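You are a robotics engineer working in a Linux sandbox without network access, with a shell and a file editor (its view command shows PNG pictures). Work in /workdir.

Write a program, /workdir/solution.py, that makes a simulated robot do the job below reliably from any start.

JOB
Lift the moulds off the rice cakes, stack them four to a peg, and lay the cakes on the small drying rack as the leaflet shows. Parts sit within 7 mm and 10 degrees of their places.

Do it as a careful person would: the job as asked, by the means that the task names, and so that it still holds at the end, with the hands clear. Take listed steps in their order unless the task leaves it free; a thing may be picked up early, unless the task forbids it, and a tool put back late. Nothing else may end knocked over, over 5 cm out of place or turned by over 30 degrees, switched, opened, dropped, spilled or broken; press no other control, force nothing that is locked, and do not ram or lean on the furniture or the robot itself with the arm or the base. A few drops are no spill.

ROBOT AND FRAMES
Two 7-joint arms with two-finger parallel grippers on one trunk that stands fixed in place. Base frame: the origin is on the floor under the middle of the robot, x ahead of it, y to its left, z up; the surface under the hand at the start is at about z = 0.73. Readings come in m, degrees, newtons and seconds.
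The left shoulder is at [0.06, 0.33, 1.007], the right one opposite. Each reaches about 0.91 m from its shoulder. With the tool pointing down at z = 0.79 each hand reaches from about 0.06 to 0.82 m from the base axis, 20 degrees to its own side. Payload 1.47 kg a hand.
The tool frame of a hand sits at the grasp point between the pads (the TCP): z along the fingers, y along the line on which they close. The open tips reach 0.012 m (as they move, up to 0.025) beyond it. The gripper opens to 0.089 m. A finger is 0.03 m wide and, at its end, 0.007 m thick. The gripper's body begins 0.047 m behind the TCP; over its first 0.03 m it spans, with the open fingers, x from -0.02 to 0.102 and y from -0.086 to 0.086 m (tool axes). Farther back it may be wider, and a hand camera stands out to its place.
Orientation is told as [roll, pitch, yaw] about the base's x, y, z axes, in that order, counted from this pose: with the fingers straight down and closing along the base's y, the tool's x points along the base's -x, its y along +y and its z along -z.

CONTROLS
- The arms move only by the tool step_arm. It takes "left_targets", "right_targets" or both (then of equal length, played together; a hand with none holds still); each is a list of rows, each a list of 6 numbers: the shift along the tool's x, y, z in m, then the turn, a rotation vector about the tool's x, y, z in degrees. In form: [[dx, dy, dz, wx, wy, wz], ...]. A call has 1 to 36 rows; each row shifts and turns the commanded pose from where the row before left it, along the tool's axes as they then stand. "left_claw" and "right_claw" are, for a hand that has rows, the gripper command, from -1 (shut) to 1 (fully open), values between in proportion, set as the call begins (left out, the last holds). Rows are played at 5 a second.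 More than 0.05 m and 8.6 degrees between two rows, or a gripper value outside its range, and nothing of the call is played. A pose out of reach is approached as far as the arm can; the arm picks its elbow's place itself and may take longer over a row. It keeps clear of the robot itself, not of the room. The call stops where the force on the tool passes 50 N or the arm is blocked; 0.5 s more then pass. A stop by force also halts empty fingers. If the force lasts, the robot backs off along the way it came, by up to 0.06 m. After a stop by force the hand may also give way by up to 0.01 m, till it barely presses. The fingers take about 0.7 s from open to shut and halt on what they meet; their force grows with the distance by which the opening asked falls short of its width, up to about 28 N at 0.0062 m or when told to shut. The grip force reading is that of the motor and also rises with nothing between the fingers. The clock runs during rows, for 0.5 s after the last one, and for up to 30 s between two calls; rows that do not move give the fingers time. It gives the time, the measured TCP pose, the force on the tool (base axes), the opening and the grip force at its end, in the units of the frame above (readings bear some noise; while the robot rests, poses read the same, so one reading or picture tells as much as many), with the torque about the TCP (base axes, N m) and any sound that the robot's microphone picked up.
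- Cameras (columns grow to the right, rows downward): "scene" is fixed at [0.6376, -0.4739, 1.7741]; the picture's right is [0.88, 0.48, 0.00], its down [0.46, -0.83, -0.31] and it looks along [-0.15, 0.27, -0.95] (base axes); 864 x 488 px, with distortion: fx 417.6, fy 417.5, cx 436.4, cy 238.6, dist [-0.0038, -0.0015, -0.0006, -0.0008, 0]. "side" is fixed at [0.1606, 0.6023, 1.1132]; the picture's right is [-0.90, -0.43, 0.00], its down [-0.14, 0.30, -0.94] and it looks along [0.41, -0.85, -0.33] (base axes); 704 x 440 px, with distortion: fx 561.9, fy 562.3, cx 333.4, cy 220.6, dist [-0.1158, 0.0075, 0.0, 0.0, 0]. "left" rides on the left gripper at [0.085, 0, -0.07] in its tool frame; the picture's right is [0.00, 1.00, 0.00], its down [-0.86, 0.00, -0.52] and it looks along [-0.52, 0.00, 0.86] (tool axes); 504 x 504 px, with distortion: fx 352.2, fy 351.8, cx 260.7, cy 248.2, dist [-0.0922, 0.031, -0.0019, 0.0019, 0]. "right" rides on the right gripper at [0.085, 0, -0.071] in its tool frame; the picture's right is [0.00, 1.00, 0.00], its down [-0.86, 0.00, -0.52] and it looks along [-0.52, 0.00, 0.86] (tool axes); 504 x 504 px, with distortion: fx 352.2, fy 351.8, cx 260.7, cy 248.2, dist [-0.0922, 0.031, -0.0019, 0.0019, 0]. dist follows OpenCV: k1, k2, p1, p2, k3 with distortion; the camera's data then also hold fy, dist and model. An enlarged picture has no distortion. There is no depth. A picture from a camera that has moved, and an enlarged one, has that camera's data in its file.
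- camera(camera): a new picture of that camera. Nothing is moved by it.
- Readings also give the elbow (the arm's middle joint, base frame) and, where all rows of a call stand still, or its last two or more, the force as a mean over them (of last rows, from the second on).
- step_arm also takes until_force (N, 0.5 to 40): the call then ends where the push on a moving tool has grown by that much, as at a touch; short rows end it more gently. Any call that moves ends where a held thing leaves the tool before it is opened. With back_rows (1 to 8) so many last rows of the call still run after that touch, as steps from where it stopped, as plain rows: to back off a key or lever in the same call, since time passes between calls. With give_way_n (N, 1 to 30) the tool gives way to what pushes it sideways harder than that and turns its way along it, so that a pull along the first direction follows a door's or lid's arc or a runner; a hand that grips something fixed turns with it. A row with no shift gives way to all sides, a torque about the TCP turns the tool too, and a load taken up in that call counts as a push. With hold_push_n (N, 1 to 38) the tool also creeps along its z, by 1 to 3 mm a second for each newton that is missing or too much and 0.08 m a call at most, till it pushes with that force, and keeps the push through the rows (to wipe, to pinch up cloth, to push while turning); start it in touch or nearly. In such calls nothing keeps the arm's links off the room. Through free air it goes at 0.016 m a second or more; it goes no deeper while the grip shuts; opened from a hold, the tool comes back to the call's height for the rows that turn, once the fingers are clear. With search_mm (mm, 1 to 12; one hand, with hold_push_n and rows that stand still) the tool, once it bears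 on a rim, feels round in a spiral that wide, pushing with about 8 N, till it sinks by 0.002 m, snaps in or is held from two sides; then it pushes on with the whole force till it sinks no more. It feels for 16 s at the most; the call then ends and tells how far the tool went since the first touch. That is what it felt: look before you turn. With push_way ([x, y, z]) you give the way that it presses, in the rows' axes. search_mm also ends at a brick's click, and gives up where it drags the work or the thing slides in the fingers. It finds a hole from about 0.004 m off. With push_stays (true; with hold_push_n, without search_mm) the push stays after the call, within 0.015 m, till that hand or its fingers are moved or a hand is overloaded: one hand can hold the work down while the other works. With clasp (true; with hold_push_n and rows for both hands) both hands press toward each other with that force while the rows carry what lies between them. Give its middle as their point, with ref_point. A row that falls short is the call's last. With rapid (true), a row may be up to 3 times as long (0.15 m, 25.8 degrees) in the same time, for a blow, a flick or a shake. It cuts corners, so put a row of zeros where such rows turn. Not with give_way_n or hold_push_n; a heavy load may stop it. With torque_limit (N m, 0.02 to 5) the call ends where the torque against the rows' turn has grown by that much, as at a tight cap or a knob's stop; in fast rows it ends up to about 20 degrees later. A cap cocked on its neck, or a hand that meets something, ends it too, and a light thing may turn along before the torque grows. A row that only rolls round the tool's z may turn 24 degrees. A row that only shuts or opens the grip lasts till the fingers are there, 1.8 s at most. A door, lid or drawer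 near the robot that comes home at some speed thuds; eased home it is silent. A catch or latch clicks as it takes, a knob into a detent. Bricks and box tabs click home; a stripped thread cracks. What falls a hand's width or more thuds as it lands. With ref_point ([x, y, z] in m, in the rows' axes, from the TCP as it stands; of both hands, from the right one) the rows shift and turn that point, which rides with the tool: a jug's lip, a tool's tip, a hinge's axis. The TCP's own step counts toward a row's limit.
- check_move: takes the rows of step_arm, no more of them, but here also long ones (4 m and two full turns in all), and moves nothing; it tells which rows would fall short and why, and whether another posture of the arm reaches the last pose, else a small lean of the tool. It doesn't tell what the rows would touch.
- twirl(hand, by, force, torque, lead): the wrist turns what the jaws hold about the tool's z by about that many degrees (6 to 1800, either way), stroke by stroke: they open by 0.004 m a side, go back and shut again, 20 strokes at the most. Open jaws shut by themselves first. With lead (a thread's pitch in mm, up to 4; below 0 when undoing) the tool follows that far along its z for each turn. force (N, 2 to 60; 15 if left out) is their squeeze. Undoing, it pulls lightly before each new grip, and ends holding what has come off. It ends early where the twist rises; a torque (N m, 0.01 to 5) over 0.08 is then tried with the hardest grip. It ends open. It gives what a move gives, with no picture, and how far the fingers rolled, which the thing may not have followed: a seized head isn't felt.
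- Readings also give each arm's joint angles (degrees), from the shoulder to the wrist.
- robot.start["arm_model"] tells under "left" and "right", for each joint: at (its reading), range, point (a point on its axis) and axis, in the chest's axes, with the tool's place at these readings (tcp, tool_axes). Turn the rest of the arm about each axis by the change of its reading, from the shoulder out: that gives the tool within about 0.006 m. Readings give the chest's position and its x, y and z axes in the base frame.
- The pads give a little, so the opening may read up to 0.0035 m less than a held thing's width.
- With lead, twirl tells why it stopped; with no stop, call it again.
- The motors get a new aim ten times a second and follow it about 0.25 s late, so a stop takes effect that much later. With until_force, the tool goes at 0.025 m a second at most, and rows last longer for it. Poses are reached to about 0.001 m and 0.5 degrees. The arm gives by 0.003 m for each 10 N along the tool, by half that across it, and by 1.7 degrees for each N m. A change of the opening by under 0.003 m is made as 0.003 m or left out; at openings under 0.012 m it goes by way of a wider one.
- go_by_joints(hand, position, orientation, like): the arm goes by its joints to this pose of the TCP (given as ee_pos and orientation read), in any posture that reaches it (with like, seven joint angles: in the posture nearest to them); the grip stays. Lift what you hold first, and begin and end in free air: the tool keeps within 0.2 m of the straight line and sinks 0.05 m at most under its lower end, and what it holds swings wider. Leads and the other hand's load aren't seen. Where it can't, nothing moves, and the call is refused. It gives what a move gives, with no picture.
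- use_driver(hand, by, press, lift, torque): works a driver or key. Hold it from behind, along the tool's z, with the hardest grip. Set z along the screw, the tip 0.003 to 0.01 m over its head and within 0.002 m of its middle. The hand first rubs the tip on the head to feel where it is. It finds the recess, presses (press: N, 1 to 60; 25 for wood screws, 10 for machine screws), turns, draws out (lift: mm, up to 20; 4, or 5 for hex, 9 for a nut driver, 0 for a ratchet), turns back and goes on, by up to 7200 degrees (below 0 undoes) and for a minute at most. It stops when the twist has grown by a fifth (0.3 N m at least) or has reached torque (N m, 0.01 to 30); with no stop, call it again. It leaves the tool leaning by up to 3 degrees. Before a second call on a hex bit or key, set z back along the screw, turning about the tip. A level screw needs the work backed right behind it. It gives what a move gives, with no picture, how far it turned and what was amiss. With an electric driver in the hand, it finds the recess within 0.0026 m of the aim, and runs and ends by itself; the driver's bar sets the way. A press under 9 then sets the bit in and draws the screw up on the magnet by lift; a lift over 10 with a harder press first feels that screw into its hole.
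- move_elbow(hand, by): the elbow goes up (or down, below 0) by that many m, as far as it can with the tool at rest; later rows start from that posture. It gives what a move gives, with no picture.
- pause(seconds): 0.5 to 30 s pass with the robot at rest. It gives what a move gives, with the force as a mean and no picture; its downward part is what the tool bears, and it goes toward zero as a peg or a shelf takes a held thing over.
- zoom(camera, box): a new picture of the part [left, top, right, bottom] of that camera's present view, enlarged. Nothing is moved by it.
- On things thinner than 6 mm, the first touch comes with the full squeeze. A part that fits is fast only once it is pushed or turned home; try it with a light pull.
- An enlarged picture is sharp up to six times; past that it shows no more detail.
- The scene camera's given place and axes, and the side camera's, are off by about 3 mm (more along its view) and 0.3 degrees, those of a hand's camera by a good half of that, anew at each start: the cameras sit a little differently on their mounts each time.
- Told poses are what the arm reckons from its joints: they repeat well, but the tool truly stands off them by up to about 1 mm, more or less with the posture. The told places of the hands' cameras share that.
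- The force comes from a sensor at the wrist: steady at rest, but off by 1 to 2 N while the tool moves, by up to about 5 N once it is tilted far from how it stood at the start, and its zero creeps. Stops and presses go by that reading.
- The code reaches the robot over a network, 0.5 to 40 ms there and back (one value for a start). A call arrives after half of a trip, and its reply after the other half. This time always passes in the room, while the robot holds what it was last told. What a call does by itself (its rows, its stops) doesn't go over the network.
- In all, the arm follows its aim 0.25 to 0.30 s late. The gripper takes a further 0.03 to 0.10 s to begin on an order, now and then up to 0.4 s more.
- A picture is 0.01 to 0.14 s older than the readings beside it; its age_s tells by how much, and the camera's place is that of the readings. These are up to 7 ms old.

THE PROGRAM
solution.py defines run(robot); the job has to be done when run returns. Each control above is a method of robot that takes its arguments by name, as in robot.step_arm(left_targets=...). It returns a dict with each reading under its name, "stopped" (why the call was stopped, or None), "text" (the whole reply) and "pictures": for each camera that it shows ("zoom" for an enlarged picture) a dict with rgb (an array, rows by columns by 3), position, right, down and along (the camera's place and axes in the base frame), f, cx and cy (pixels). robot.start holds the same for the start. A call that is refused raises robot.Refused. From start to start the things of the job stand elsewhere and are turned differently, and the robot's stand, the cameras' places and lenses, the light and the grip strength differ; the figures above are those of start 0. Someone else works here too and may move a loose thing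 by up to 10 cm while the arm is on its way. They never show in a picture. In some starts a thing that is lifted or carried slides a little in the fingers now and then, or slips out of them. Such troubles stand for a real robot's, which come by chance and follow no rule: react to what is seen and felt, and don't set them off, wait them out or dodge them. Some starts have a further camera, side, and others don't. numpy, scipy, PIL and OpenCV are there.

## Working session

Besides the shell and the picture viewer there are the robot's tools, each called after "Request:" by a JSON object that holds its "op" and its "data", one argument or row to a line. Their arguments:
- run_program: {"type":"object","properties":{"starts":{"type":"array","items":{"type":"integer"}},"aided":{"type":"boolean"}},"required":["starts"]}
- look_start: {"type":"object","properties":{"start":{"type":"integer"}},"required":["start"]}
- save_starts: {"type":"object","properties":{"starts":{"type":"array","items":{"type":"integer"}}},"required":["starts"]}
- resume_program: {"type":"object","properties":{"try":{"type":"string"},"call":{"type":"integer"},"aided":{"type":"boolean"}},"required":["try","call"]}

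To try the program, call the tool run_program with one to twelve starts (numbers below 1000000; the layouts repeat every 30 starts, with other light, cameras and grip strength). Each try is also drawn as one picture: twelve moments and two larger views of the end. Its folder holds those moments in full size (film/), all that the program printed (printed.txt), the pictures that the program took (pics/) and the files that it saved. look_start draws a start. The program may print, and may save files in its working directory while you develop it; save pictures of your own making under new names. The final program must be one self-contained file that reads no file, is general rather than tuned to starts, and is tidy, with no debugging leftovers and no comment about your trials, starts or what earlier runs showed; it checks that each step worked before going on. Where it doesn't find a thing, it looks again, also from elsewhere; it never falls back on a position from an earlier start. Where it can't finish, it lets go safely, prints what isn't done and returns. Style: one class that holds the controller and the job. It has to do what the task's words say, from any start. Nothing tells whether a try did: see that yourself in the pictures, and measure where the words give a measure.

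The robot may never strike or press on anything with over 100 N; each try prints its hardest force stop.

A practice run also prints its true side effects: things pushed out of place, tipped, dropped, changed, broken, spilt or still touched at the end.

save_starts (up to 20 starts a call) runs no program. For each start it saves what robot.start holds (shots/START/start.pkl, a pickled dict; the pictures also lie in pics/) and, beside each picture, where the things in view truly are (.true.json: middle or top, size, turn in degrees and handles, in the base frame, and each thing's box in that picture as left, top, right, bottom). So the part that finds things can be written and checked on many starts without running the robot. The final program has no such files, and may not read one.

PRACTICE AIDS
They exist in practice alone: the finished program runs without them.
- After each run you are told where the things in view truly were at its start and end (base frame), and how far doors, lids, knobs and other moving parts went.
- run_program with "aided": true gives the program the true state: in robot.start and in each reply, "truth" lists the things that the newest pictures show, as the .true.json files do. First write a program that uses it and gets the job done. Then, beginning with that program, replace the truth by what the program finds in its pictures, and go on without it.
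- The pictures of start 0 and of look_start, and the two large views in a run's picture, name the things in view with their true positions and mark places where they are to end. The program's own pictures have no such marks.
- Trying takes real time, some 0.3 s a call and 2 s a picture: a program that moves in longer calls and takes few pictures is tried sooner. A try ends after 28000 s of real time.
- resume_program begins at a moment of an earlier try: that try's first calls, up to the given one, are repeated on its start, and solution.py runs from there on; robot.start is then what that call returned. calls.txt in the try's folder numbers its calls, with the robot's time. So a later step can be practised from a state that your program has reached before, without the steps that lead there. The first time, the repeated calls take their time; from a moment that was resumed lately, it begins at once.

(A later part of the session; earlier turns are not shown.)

View /workdir/w/m0.png

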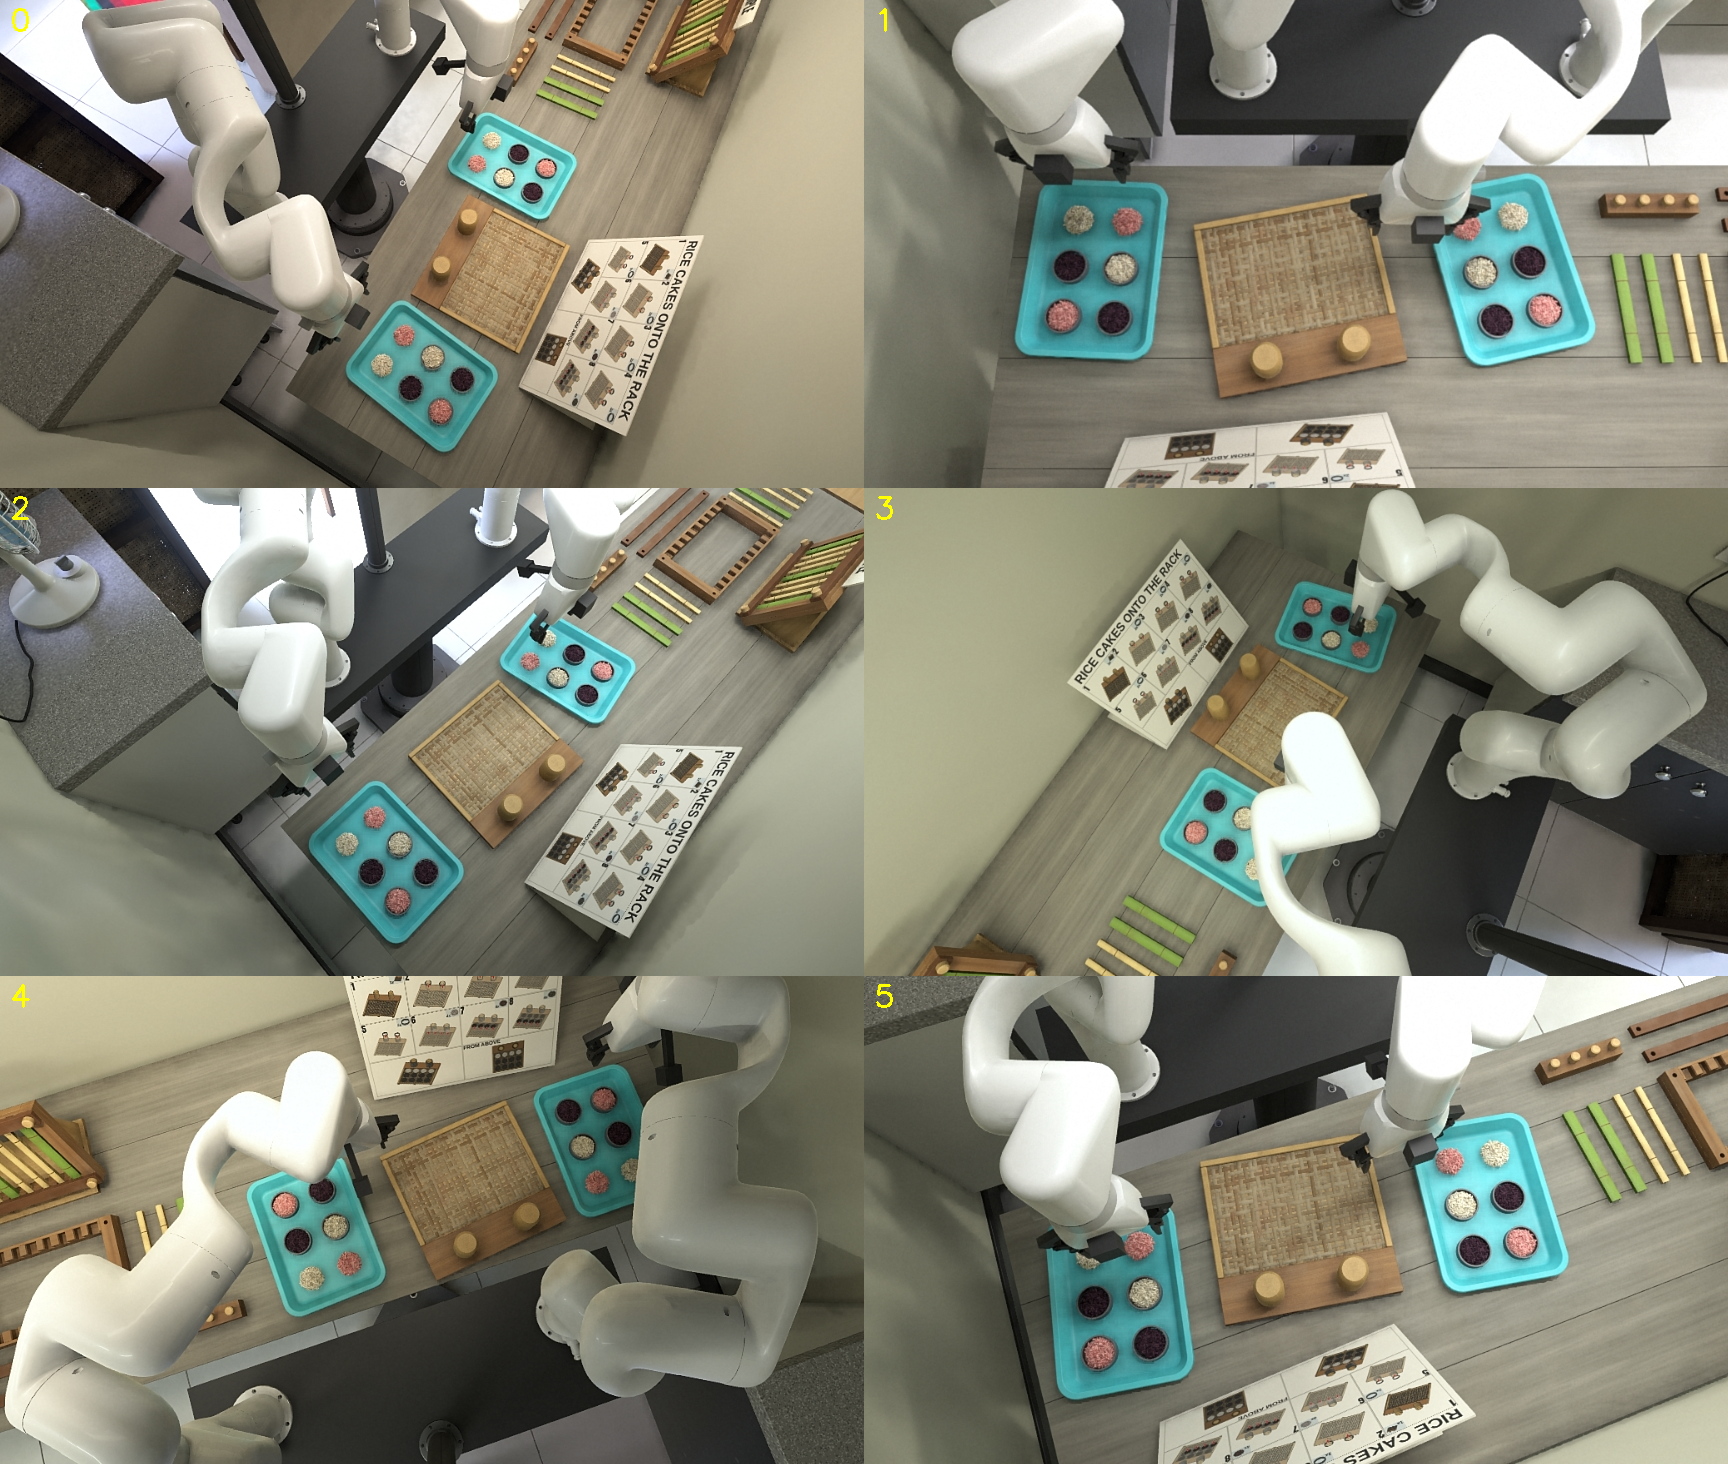

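View /workdir/w/m1.png

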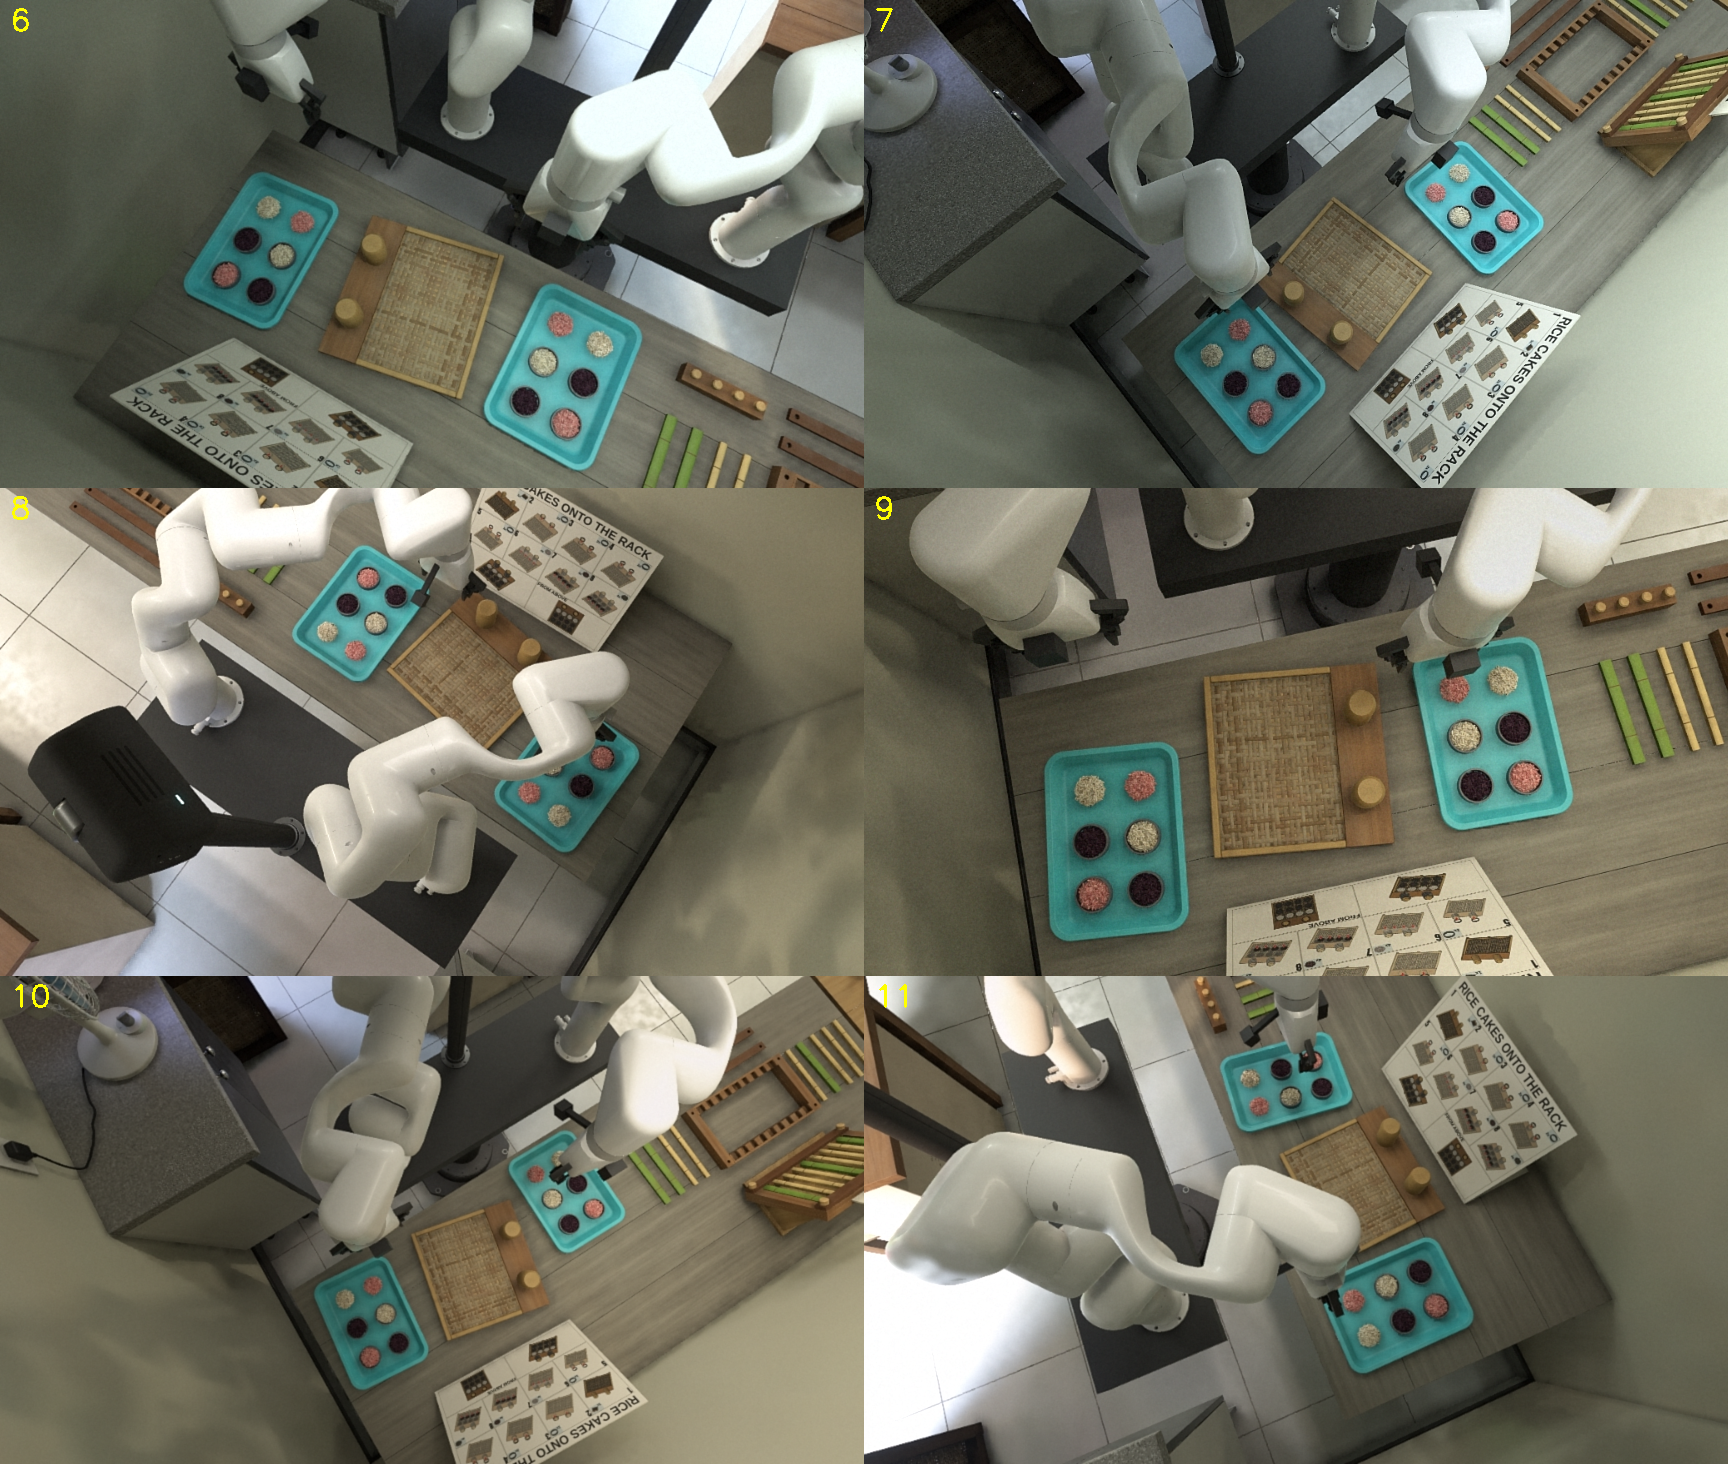

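View /workdir/w/m2.png

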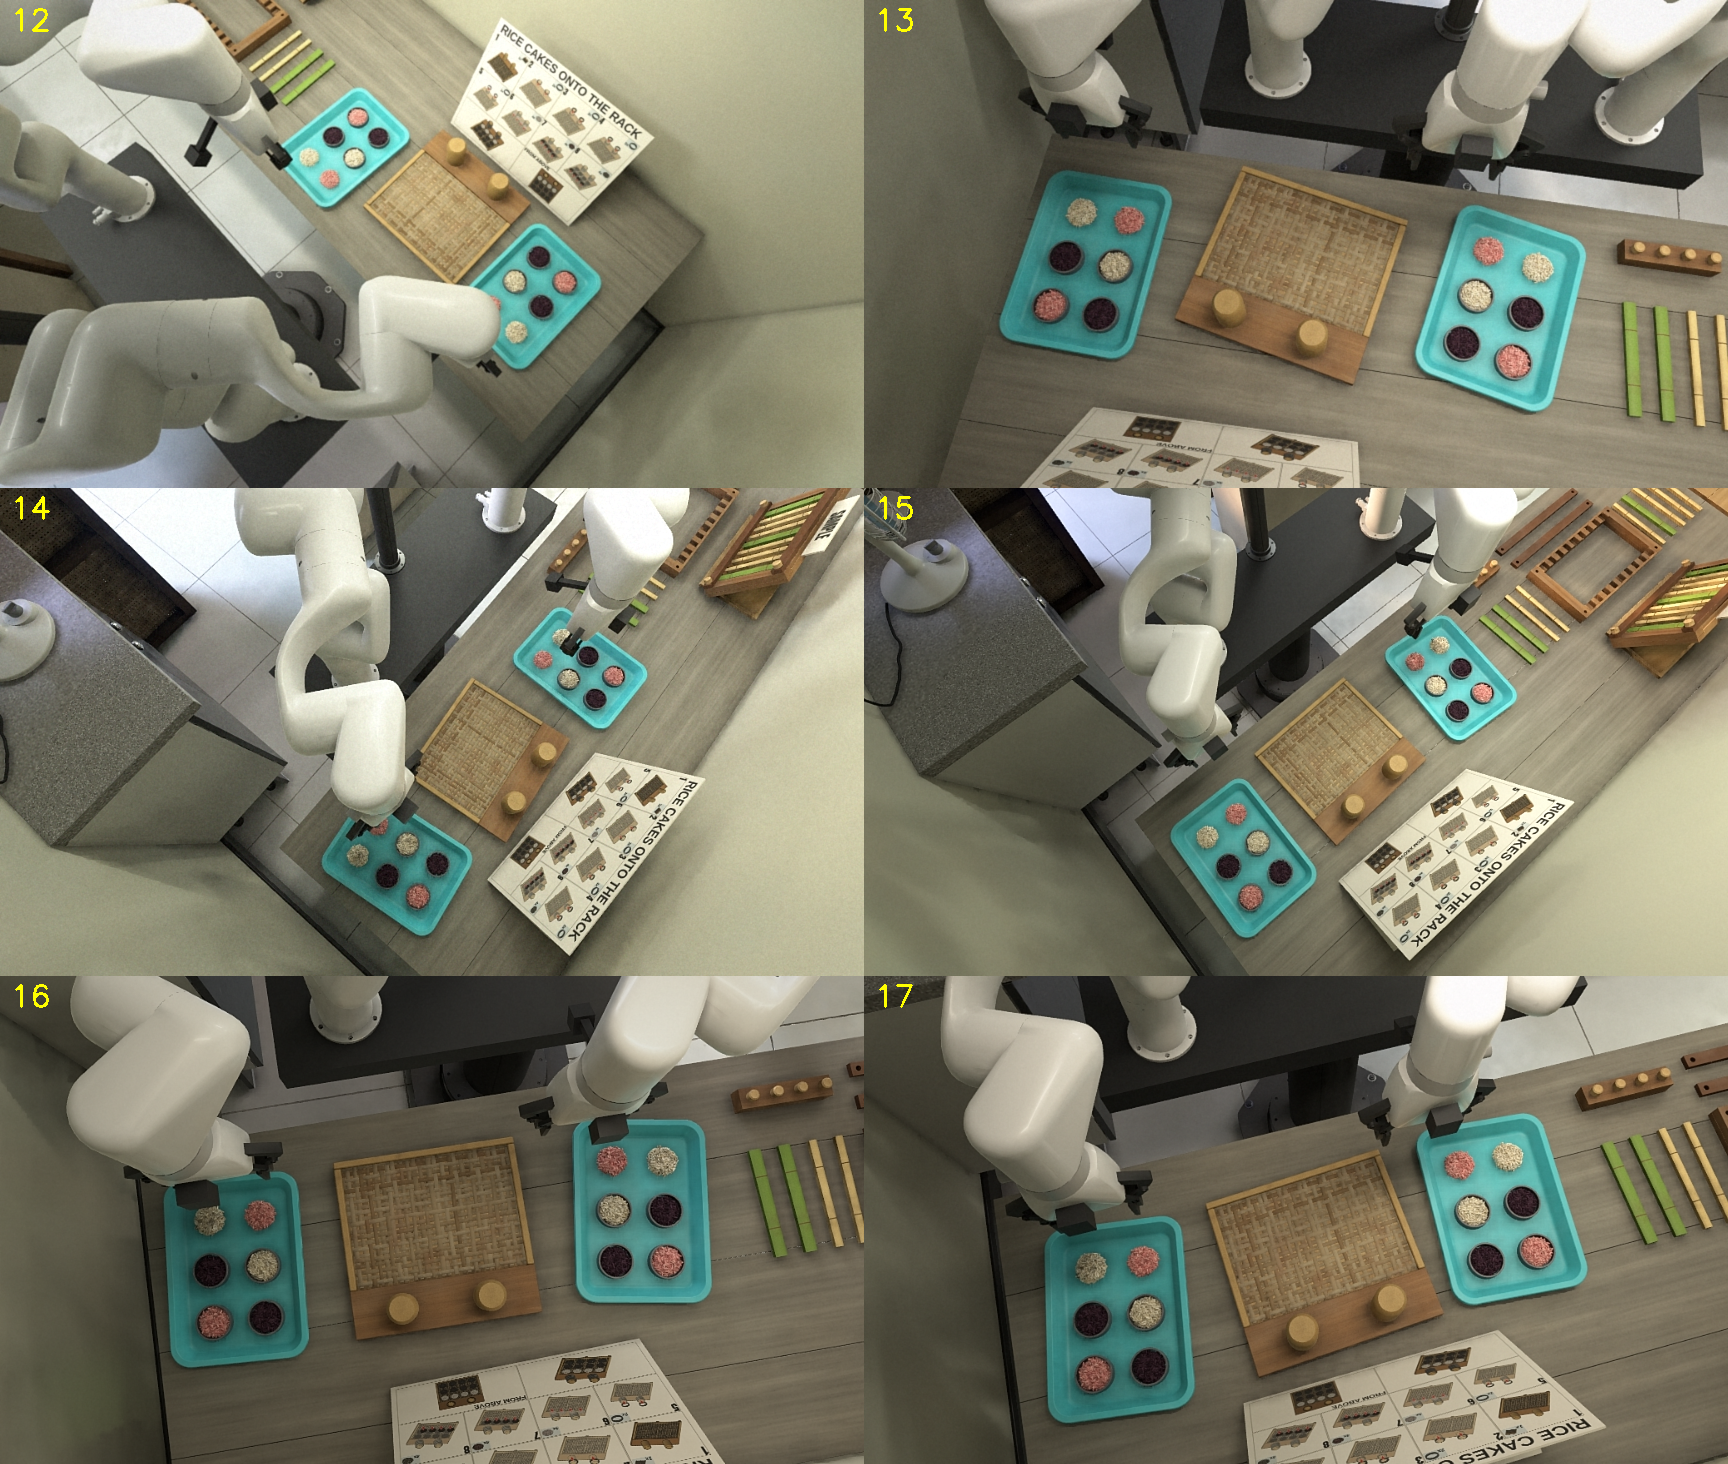

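View /workdir/w/m3.png

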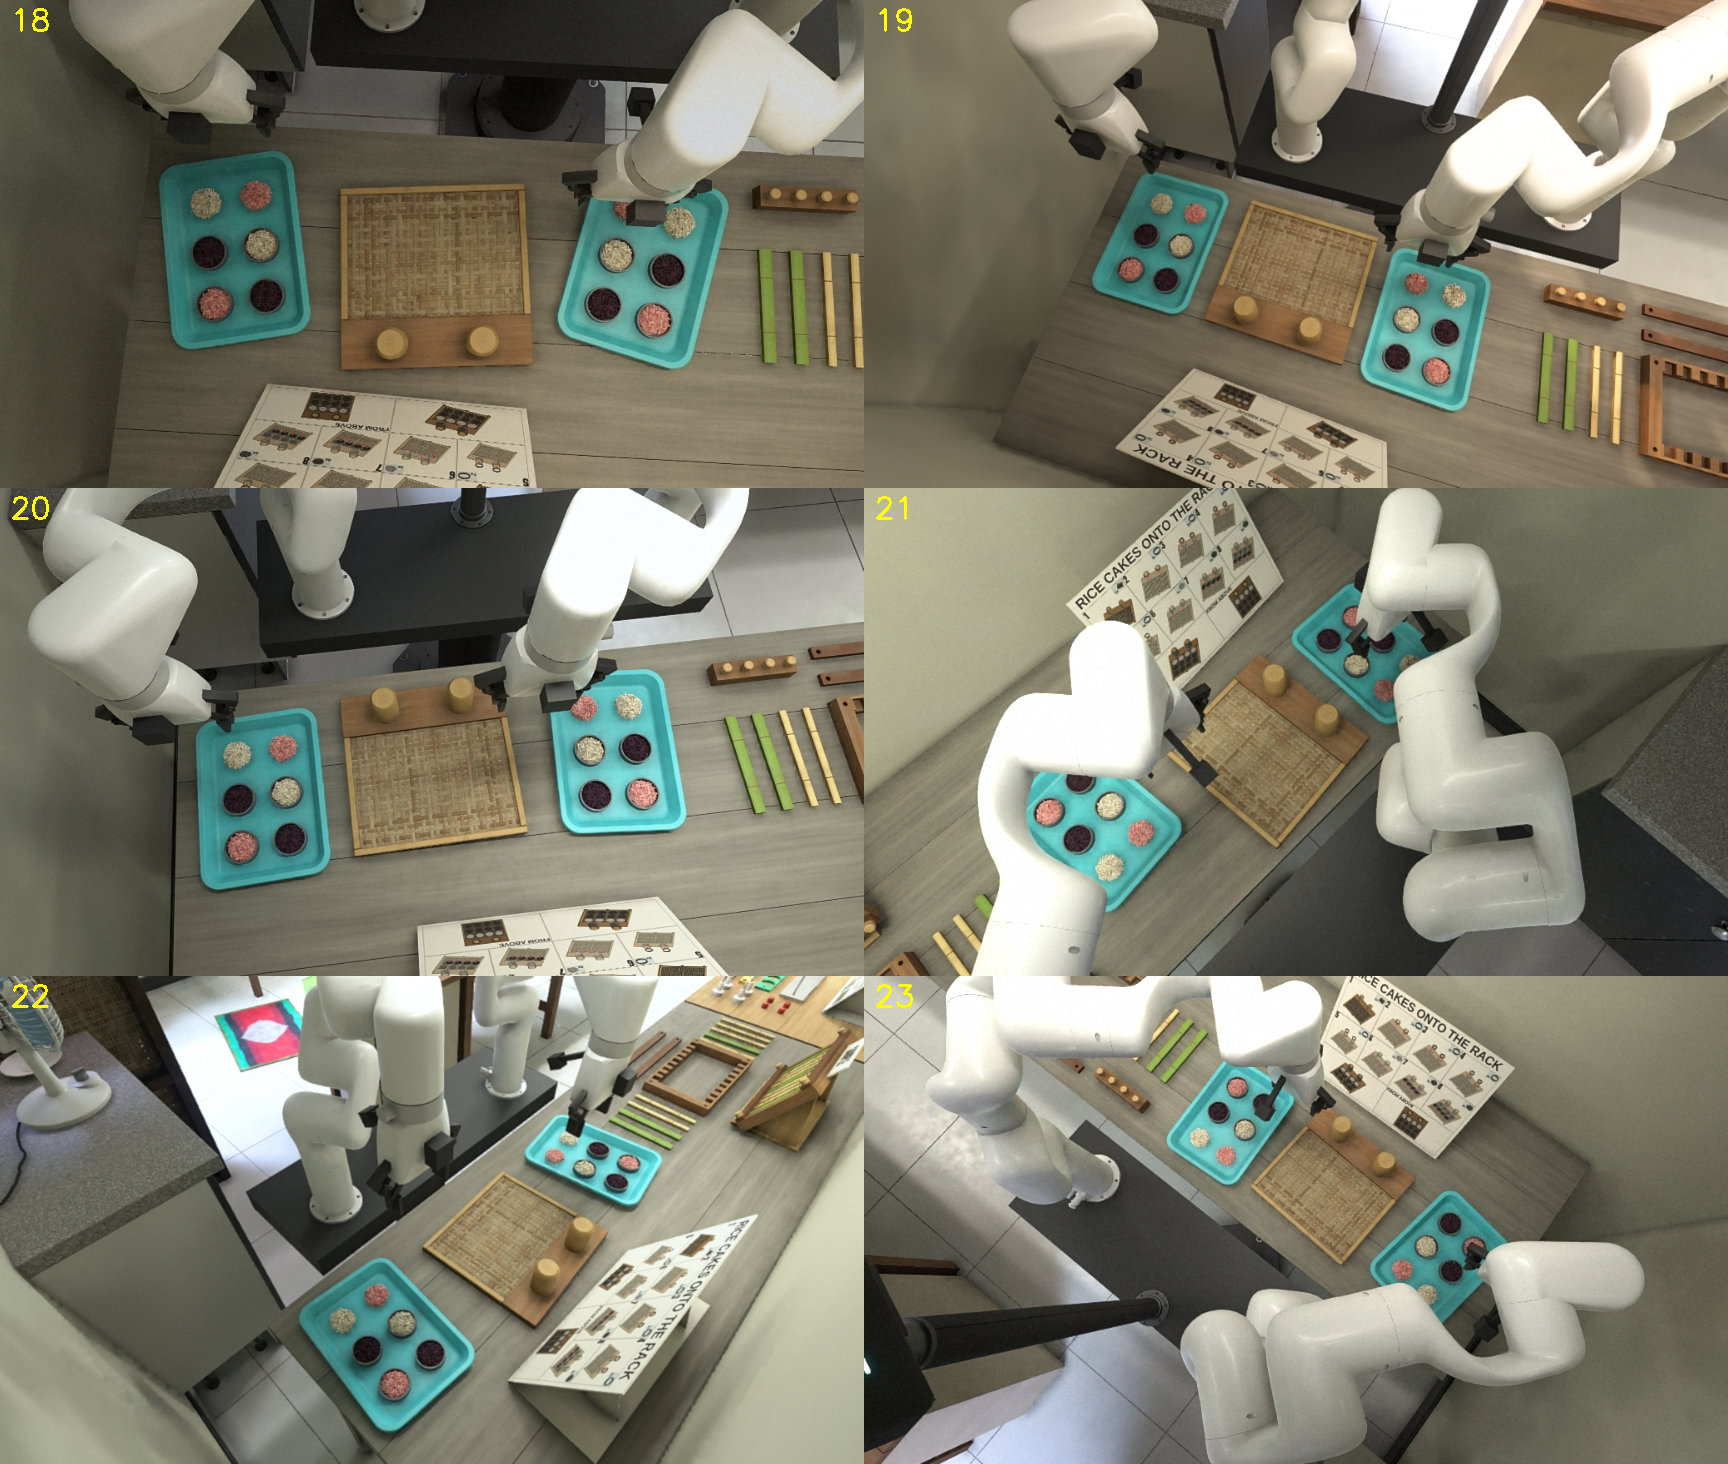

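View /workdir/w/m4.png

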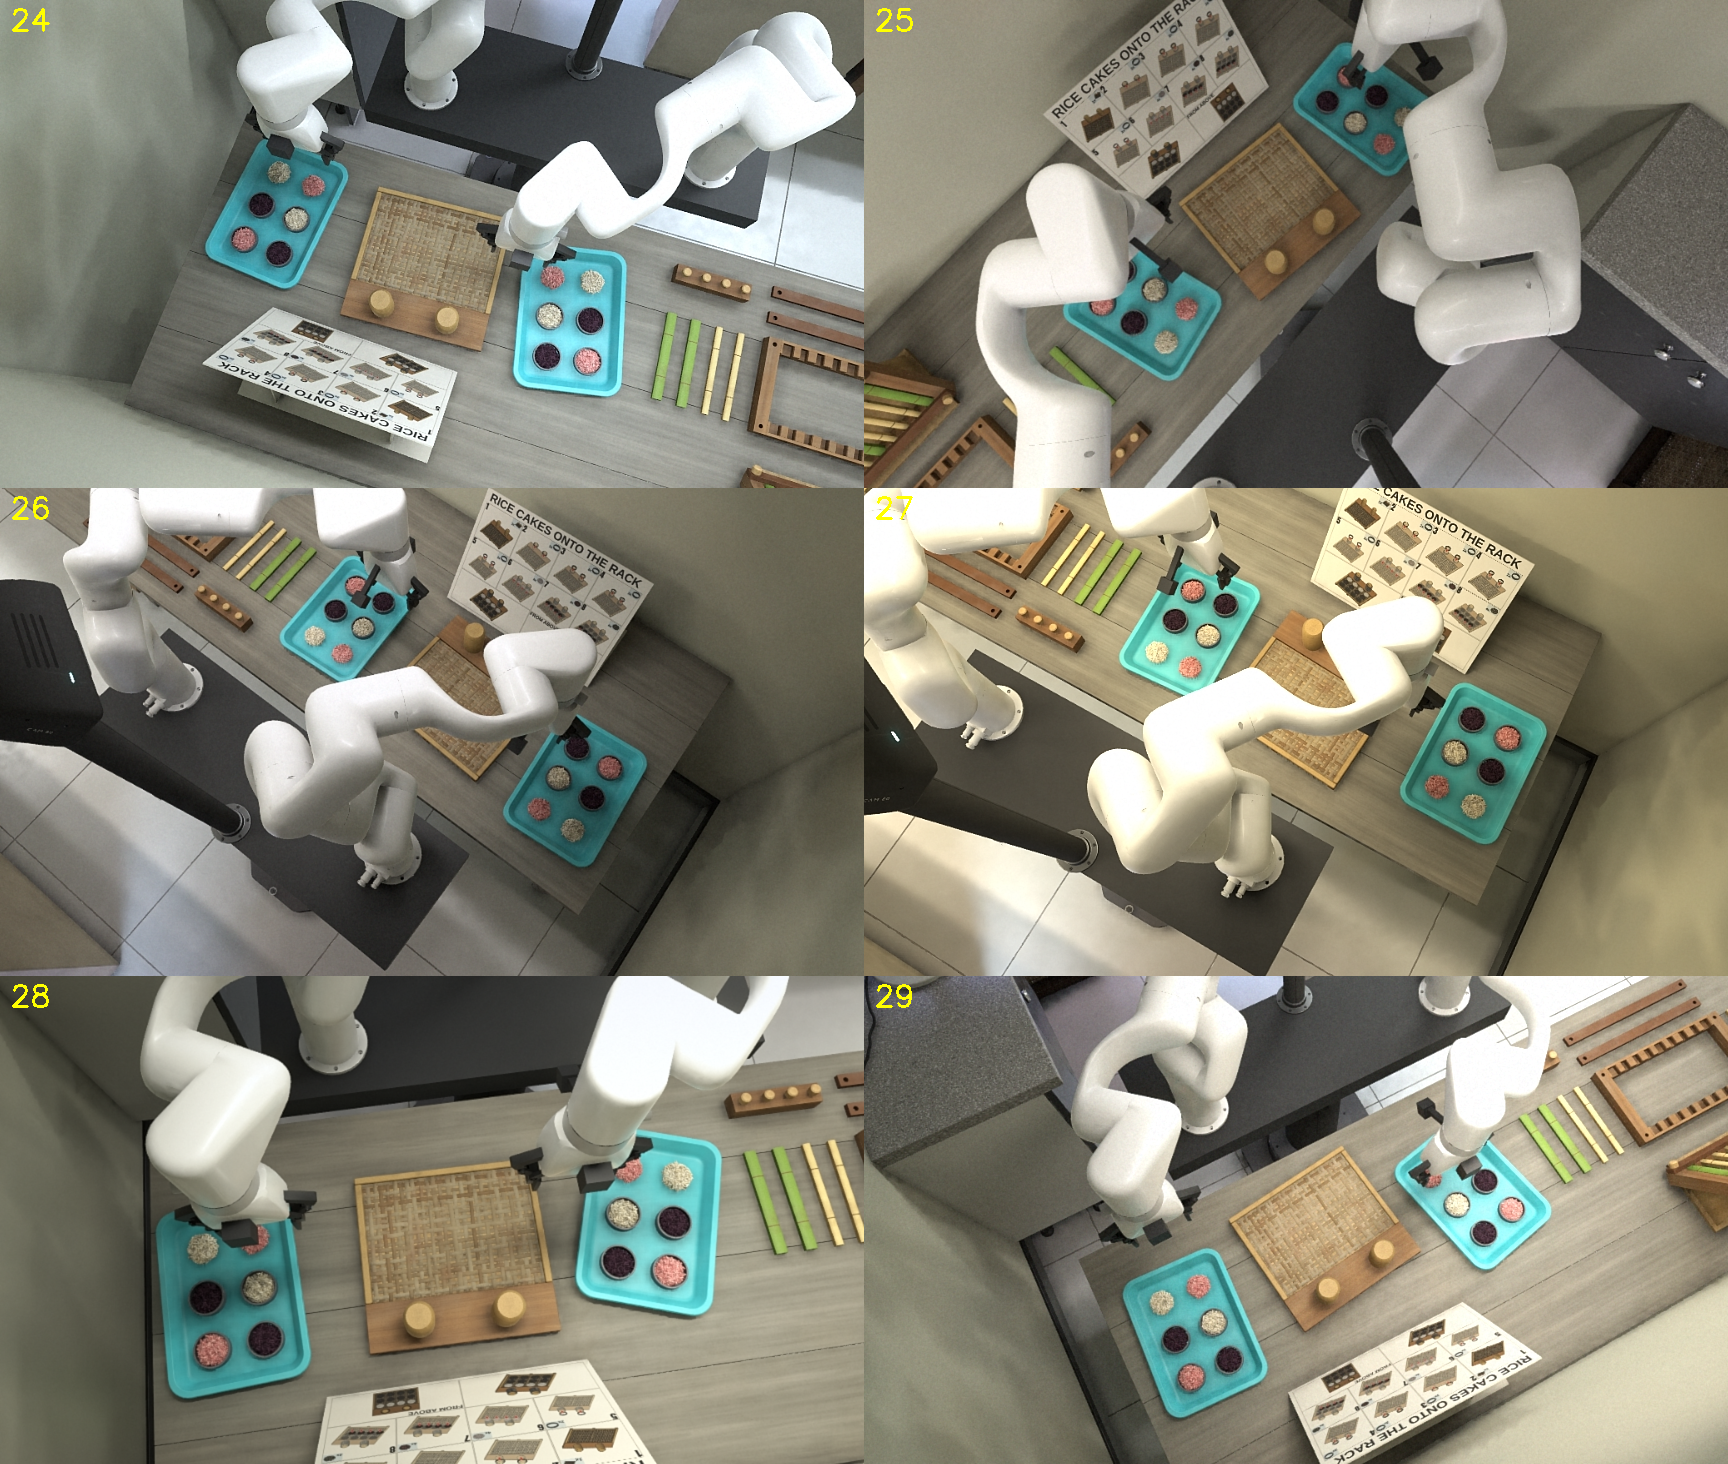

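```bash
cd /workdir; cat > solution.py <<'E'
import numpy as np, cv2, pickle, time
from scipy.spatial.transform import Rotation as Rot
R0=np.diag([-1.,1,-1])
def Rof(o): return Rot.from_euler('xyz',o,degrees=True).as_matrix()@R0
def run(robot):
    st=robot.start
    def save(n,p):
        cv2.imwrite(n+'.png',p['rgb'][...,::-1]); pickle.dump(p,open(n+'.pkl','wb'))
    r=robot.zoom(camera='side',box=[20,60,280,290]); print(r['text']); print(r.keys()); save('z_side',r['pictures']['zoom'])
    r=robot.zoom(camera='scene',box=[510,230,710,440]); save('z_scene',r['pictures']['zoom'])
    def go(h,p,o,cur):
        p0=np.array(cur[h+'_ee_pos']);Ra=Rof(cur[h+'_orientation']);Rb=Rof(o)
        rv=Rot.from_matrix(Ra.T@Rb).as_rotvec(degrees=True)
        n=int(max(np.linalg.norm(p-p0)/0.04,np.linalg.norm(rv)/8))+1
        rows=[];R=Ra
        for i in range(n):
            rows.append(list(R.T@(p-p0)/n)+list(rv/n)); R=R@Rot.from_rotvec(rv/n,degrees=True).as_matrix()
        t=time.time()
        r=robot.step_arm(**{h+'_targets':rows}); print(r['text'],list(r['pictures']),time.time()-t); return r
    r=go('right',np.array([0.70,-0.28,1.10]),[0,-15,0],st)
    r=robot.camera(camera='right'); save('r0',r['pictures']['right']); print(r['text'])
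    for k,b in enumerate([[0,100,252,352],[126,100,378,352],[252,100,504,352],[126,200,378,452]]):
        r=robot.zoom(camera='right',box=b); save(f'rz{k}',r['pictures']['zoom'])
        print({a:(b if a!='rgb' else b.shape) for a,b in r['pictures']['zoom'].items()})
E
```

```text
(no output)
```

Request:
{"op": "run_program", "data": {
  "starts": [0],
  "aided": true
}}

```text
start 0: the program ran to its end; ended at 4 s after 8 calls; force stops 0; side effects: none; picture: runs/003_start0/film.png
truly, at the start (base frame, m): small drying rack middle [0.646, -0.18, 0.776], turned 90.0 degrees; white rice cake middle [0.477, 0.159, 0.742], turned -92.0 degrees; pink rice cake middle [0.474, 0.073, 0.742], turned -25.0 degrees; black rice cake middle [0.563, 0.156, 0.742], turned 42.0 degrees; deep ring mould middle [0.563, 0.156, 0.74], turned -92.0 degrees; white rice cake middle [0.56, 0.07, 0.742], turned 109.0 degrees; deep ring mould middle [0.56, 0.07, 0.74], turned -92.0 degrees; pink rice cake middle [0.649, 0.152, 0.742], turned 176.0 degrees; deep ring mould middle [0.649, 0.152, 0.74], turned -92.0 degrees; black rice cake middle [0.646, 0.067, 0.742], turned -117.0 degrees; deep ring mould middle [0.646, 0.067, 0.74], turned -92.0 degrees; pink rice cake middle [0.533, -0.43, 0.742], turned -55.0 degrees; white rice cake middle [0.522, -0.515, 0.742], turned 12.0 degrees; white rice cake middle [0.618, -0.441, 0.742], turned 79.0 degrees; deep ring mould middle [0.618, -0.441, 0.74], turned -97.0 degrees; black rice cake middle [0.608, -0.526, 0.742], turned 146.0 degrees
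truly, at the end (base frame, m): small drying rack middle [0.646, -0.18, 0.776], turned 90.0 degrees; white rice cake middle [0.477, 0.159, 0.742], turned -92.0 degrees; pink rice cake middle [0.474, 0.073, 0.742], turned -25.0 degrees; black rice cake middle [0.563, 0.156, 0.742], turned 42.0 degrees; deep ring mould middle [0.563, 0.156, 0.74], turned -92.0 degrees; white rice cake middle [0.56, 0.07, 0.742], turned 109.0 degrees; deep ring mould middle [0.56, 0.07, 0.74], turned -92.0 degrees; pink rice cake middle [0.649, 0.152, 0.742], turned 176.0 degrees; deep ring mould middle [0.649, 0.152, 0.74], turned -92.0 degrees; black rice cake middle [0.646, 0.067, 0.742], turned -117.0 degrees; deep ring mould middle [0.646, 0.067, 0.74], turned -92.0 degrees; pink rice cake middle [0.533, -0.43, 0.742], turned -55.0 degrees; white rice cake middle [0.522, -0.515, 0.742], turned 12.0 degrees; white rice cake middle [0.618, -0.441, 0.742], turned 79.0 degrees; deep ring mould middle [0.618, -0.441, 0.74], turned -97.0 degrees; black rice cake middle [0.608, -0.526, 0.742], turned 146.0 degrees
1.83 times; it has an f, cx and cy of its own
dict_keys(['stopped', 'text', '1.83 times; it has an f, cx and cy of its own', 'truth', 'pictures'])
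clock: 3.3
left_ee_pos: [0.4599, 0.0466, 1.0095]
left_orientation: [0.1, 0.0, -0.1]
left_wrist_force: [-0.1, 0.4, 0.3]
left_torque: [-0.06, 0.0, 0.0]
left_grip_width: 0.0888
left_grasp_force: 0.1
left_joint angles: [29.1, 2.7, 6.4, 106.8, -0.4, 70.6, -144.5]
left_elbow: [0.1151, 0.293, 1.297]
right_ee_pos: [0.7006, -0.28, 1.0999]
right_orientation: [0.1, -14.8, -0.2]
right_wrist_force: [0.4, -0.2, 0.2]
right_torque: [0.02, 0.06, 0.01]
right_grip_width: 0.0888
right_grasp_force: 0.1
right_joint angles: [-131.3, -56.5, 82.6, 65.9, 67.0, 95.3, 157.1]
right_elbow: [0.258, -0.1839, 1.1751]
right joints allow a turn about the tool's z of: [20.0, -350.0]
chest position: [-0.0001, -0.0, 1.0068]
chest axes: [[1.0, 0.0001, 0.0], [-0.0001, 1.0, 0.0], [0.0, 0.0, 1.0]] [] 3.4845142364501953
taken
{'position': array([ 0.6005, -0.2791,  1.1482]), 'right': array([0.0033, 1.    , 0.0034]), 'down': array([ 0.6952, -0.0047,  0.7188]), 'along': array([ 0.7188, -0.    , -0.6952]), 'f': 662.5, 'cx': 520.3, 'cy': 295.4, 'age_s': 0.03, 'rgb': (504, 504, 3)}
{'position': array([ 0.6004, -0.2791,  1.1482]), 'right': array([0.0031, 1.    , 0.0035]), 'down': array([ 0.695 , -0.0046,  0.719 ]), 'along': array([ 7.19e-01,  2.00e-04, -6.95e-01]), 'f': 685.5, 'cx': 270.5, 'cy': 296.5, 'age_s': 0.036, 'rgb': (504, 504, 3)}
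{'position': array([ 0.6004, -0.2791,  1.1482]), 'right': array([0.0028, 1.    , 0.0035]), 'down': array([ 0.6949, -0.0045,  0.7191]), 'along': array([ 7.191e-01,  4.000e-04, -6.949e-01]), 'f': 672.2, 'cx': 17.6, 'cy': 295.7, 'age_s': 0.043, 'rgb': (504, 504, 3)}
{'position': array([ 0.6004, -0.279 ,  1.1482]), 'right': array([0.0026, 1.    , 0.0035]), 'down': array([ 0.6948, -0.0043,  0.7192]), 'along': array([ 7.192e-01,  6.000e-04, -6.948e-01]), 'f': 675.4, 'cx': 270.7, 'cy': 93.8, 'age_s': 0.05, 'rgb': (504, 504, 3)}
```

```bash
cd /workdir; ls -R runs | head -70; cat runs/003_start0/calls.txt
```

```text
runs:
003_start0

runs/003_start0:
calls.txt
film
film.png
pics
printed.txt
r0.pkl
r0.png
rz0.pkl
rz0.png
rz1.pkl
rz1.png
rz2.pkl
rz2.png
rz3.pkl
rz3.png
solution.py
z_scene.pkl
z_scene.png
z_side.pkl
z_side.png

runs/003_start0/film:
00_0s.png
01_0s.png
02_0s.png
03_0s.png
04_0s.png
05_0s.png
06_4s.png
07_4s.png
08_4s.png
09_4s.png
10_4s.png
11_4s.png

runs/003_start0/pics:
000_left.json
000_left.png
000_right.json
000_right.png
000_scene.json
000_scene.png
000_side.json
000_side.png
001_zoom.json
001_zoom.png
002_zoom.json
002_zoom.png
004_right.json
004_right.png
005_zoom.json
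005_zoom.png
006_zoom.json
006_zoom.png
007_zoom.json
007_zoom.png
008_zoom.json
008_zoom.png
1 0.1 s zoom
2 0.1 s zoom
3 3.3 s step_arm
4 3.3 s camera
5 3.4 s zoom
6 3.4 s zoom
7 3.5 s zoom
8 3.5 s zoom
```

View /workdir/runs/003_start0/film.png

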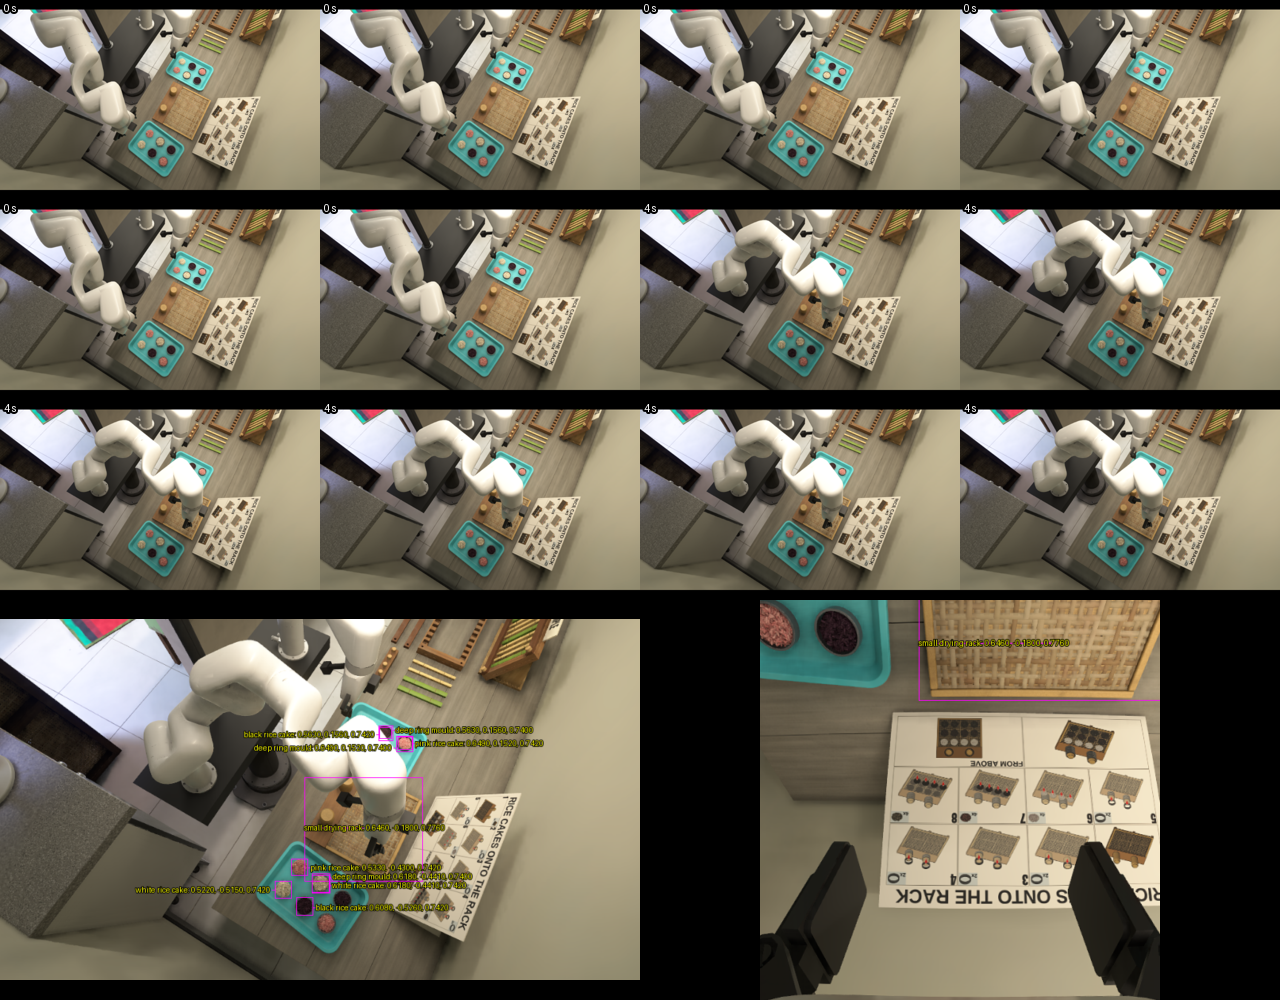

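```bash
cd /workdir; cat > solution.py <<'E'
import numpy as np, cv2, pickle, time
from scipy.spatial.transform import Rotation as Rot
R0=np.diag([-1.,1,-1])
def Rof(o): return Rot.from_euler('xyz',o,degrees=True).as_matrix()@R0
def run(robot):
    st=robot.start
    def save(n,p):
        cv2.imwrite(n+'.png',p['rgb'][...,::-1]); pickle.dump(p,open(n+'.pkl','wb'))
    def go(h,p,o,cur):
        p0=np.array(cur[h+'_ee_pos']);Ra=Rof(cur[h+'_orientation']);Rb=Rof(o)
        rv=Rot.from_matrix(Ra.T@Rb).as_rotvec(degrees=True)
        n=int(max(np.linalg.norm(p-p0)/0.04,np.linalg.norm(rv)/8))+1
        rows=[];R=Ra
        for i in range(n):
            rows.append(list(R.T@(p-p0)/n)+list(rv/n)); R=R@Rot.from_rotvec(rv/n,degrees=True).as_matrix()
        t=time.time()
        r=robot.step_arm(**{h+'_targets':rows}); print(r['text'],list(r['pictures']),time.time()-t); return r
    r=go('right',np.array([0.72,-0.21,1.08]),[0,-24,0],st)
    robot.pause(seconds=1)
    r=robot.camera(camera='right'); save('r0',r['pictures']['right']); print(r['text'])
    for j in range(4):
      for i in range(6):
        x=0+i*84;y=60+j*70
        r=robot.zoom(camera='right',box=[x,y,x+84,y+84]); save(f'rz{j}{i}',r['pictures']['zoom'])
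E
```

```text
(no output)
```

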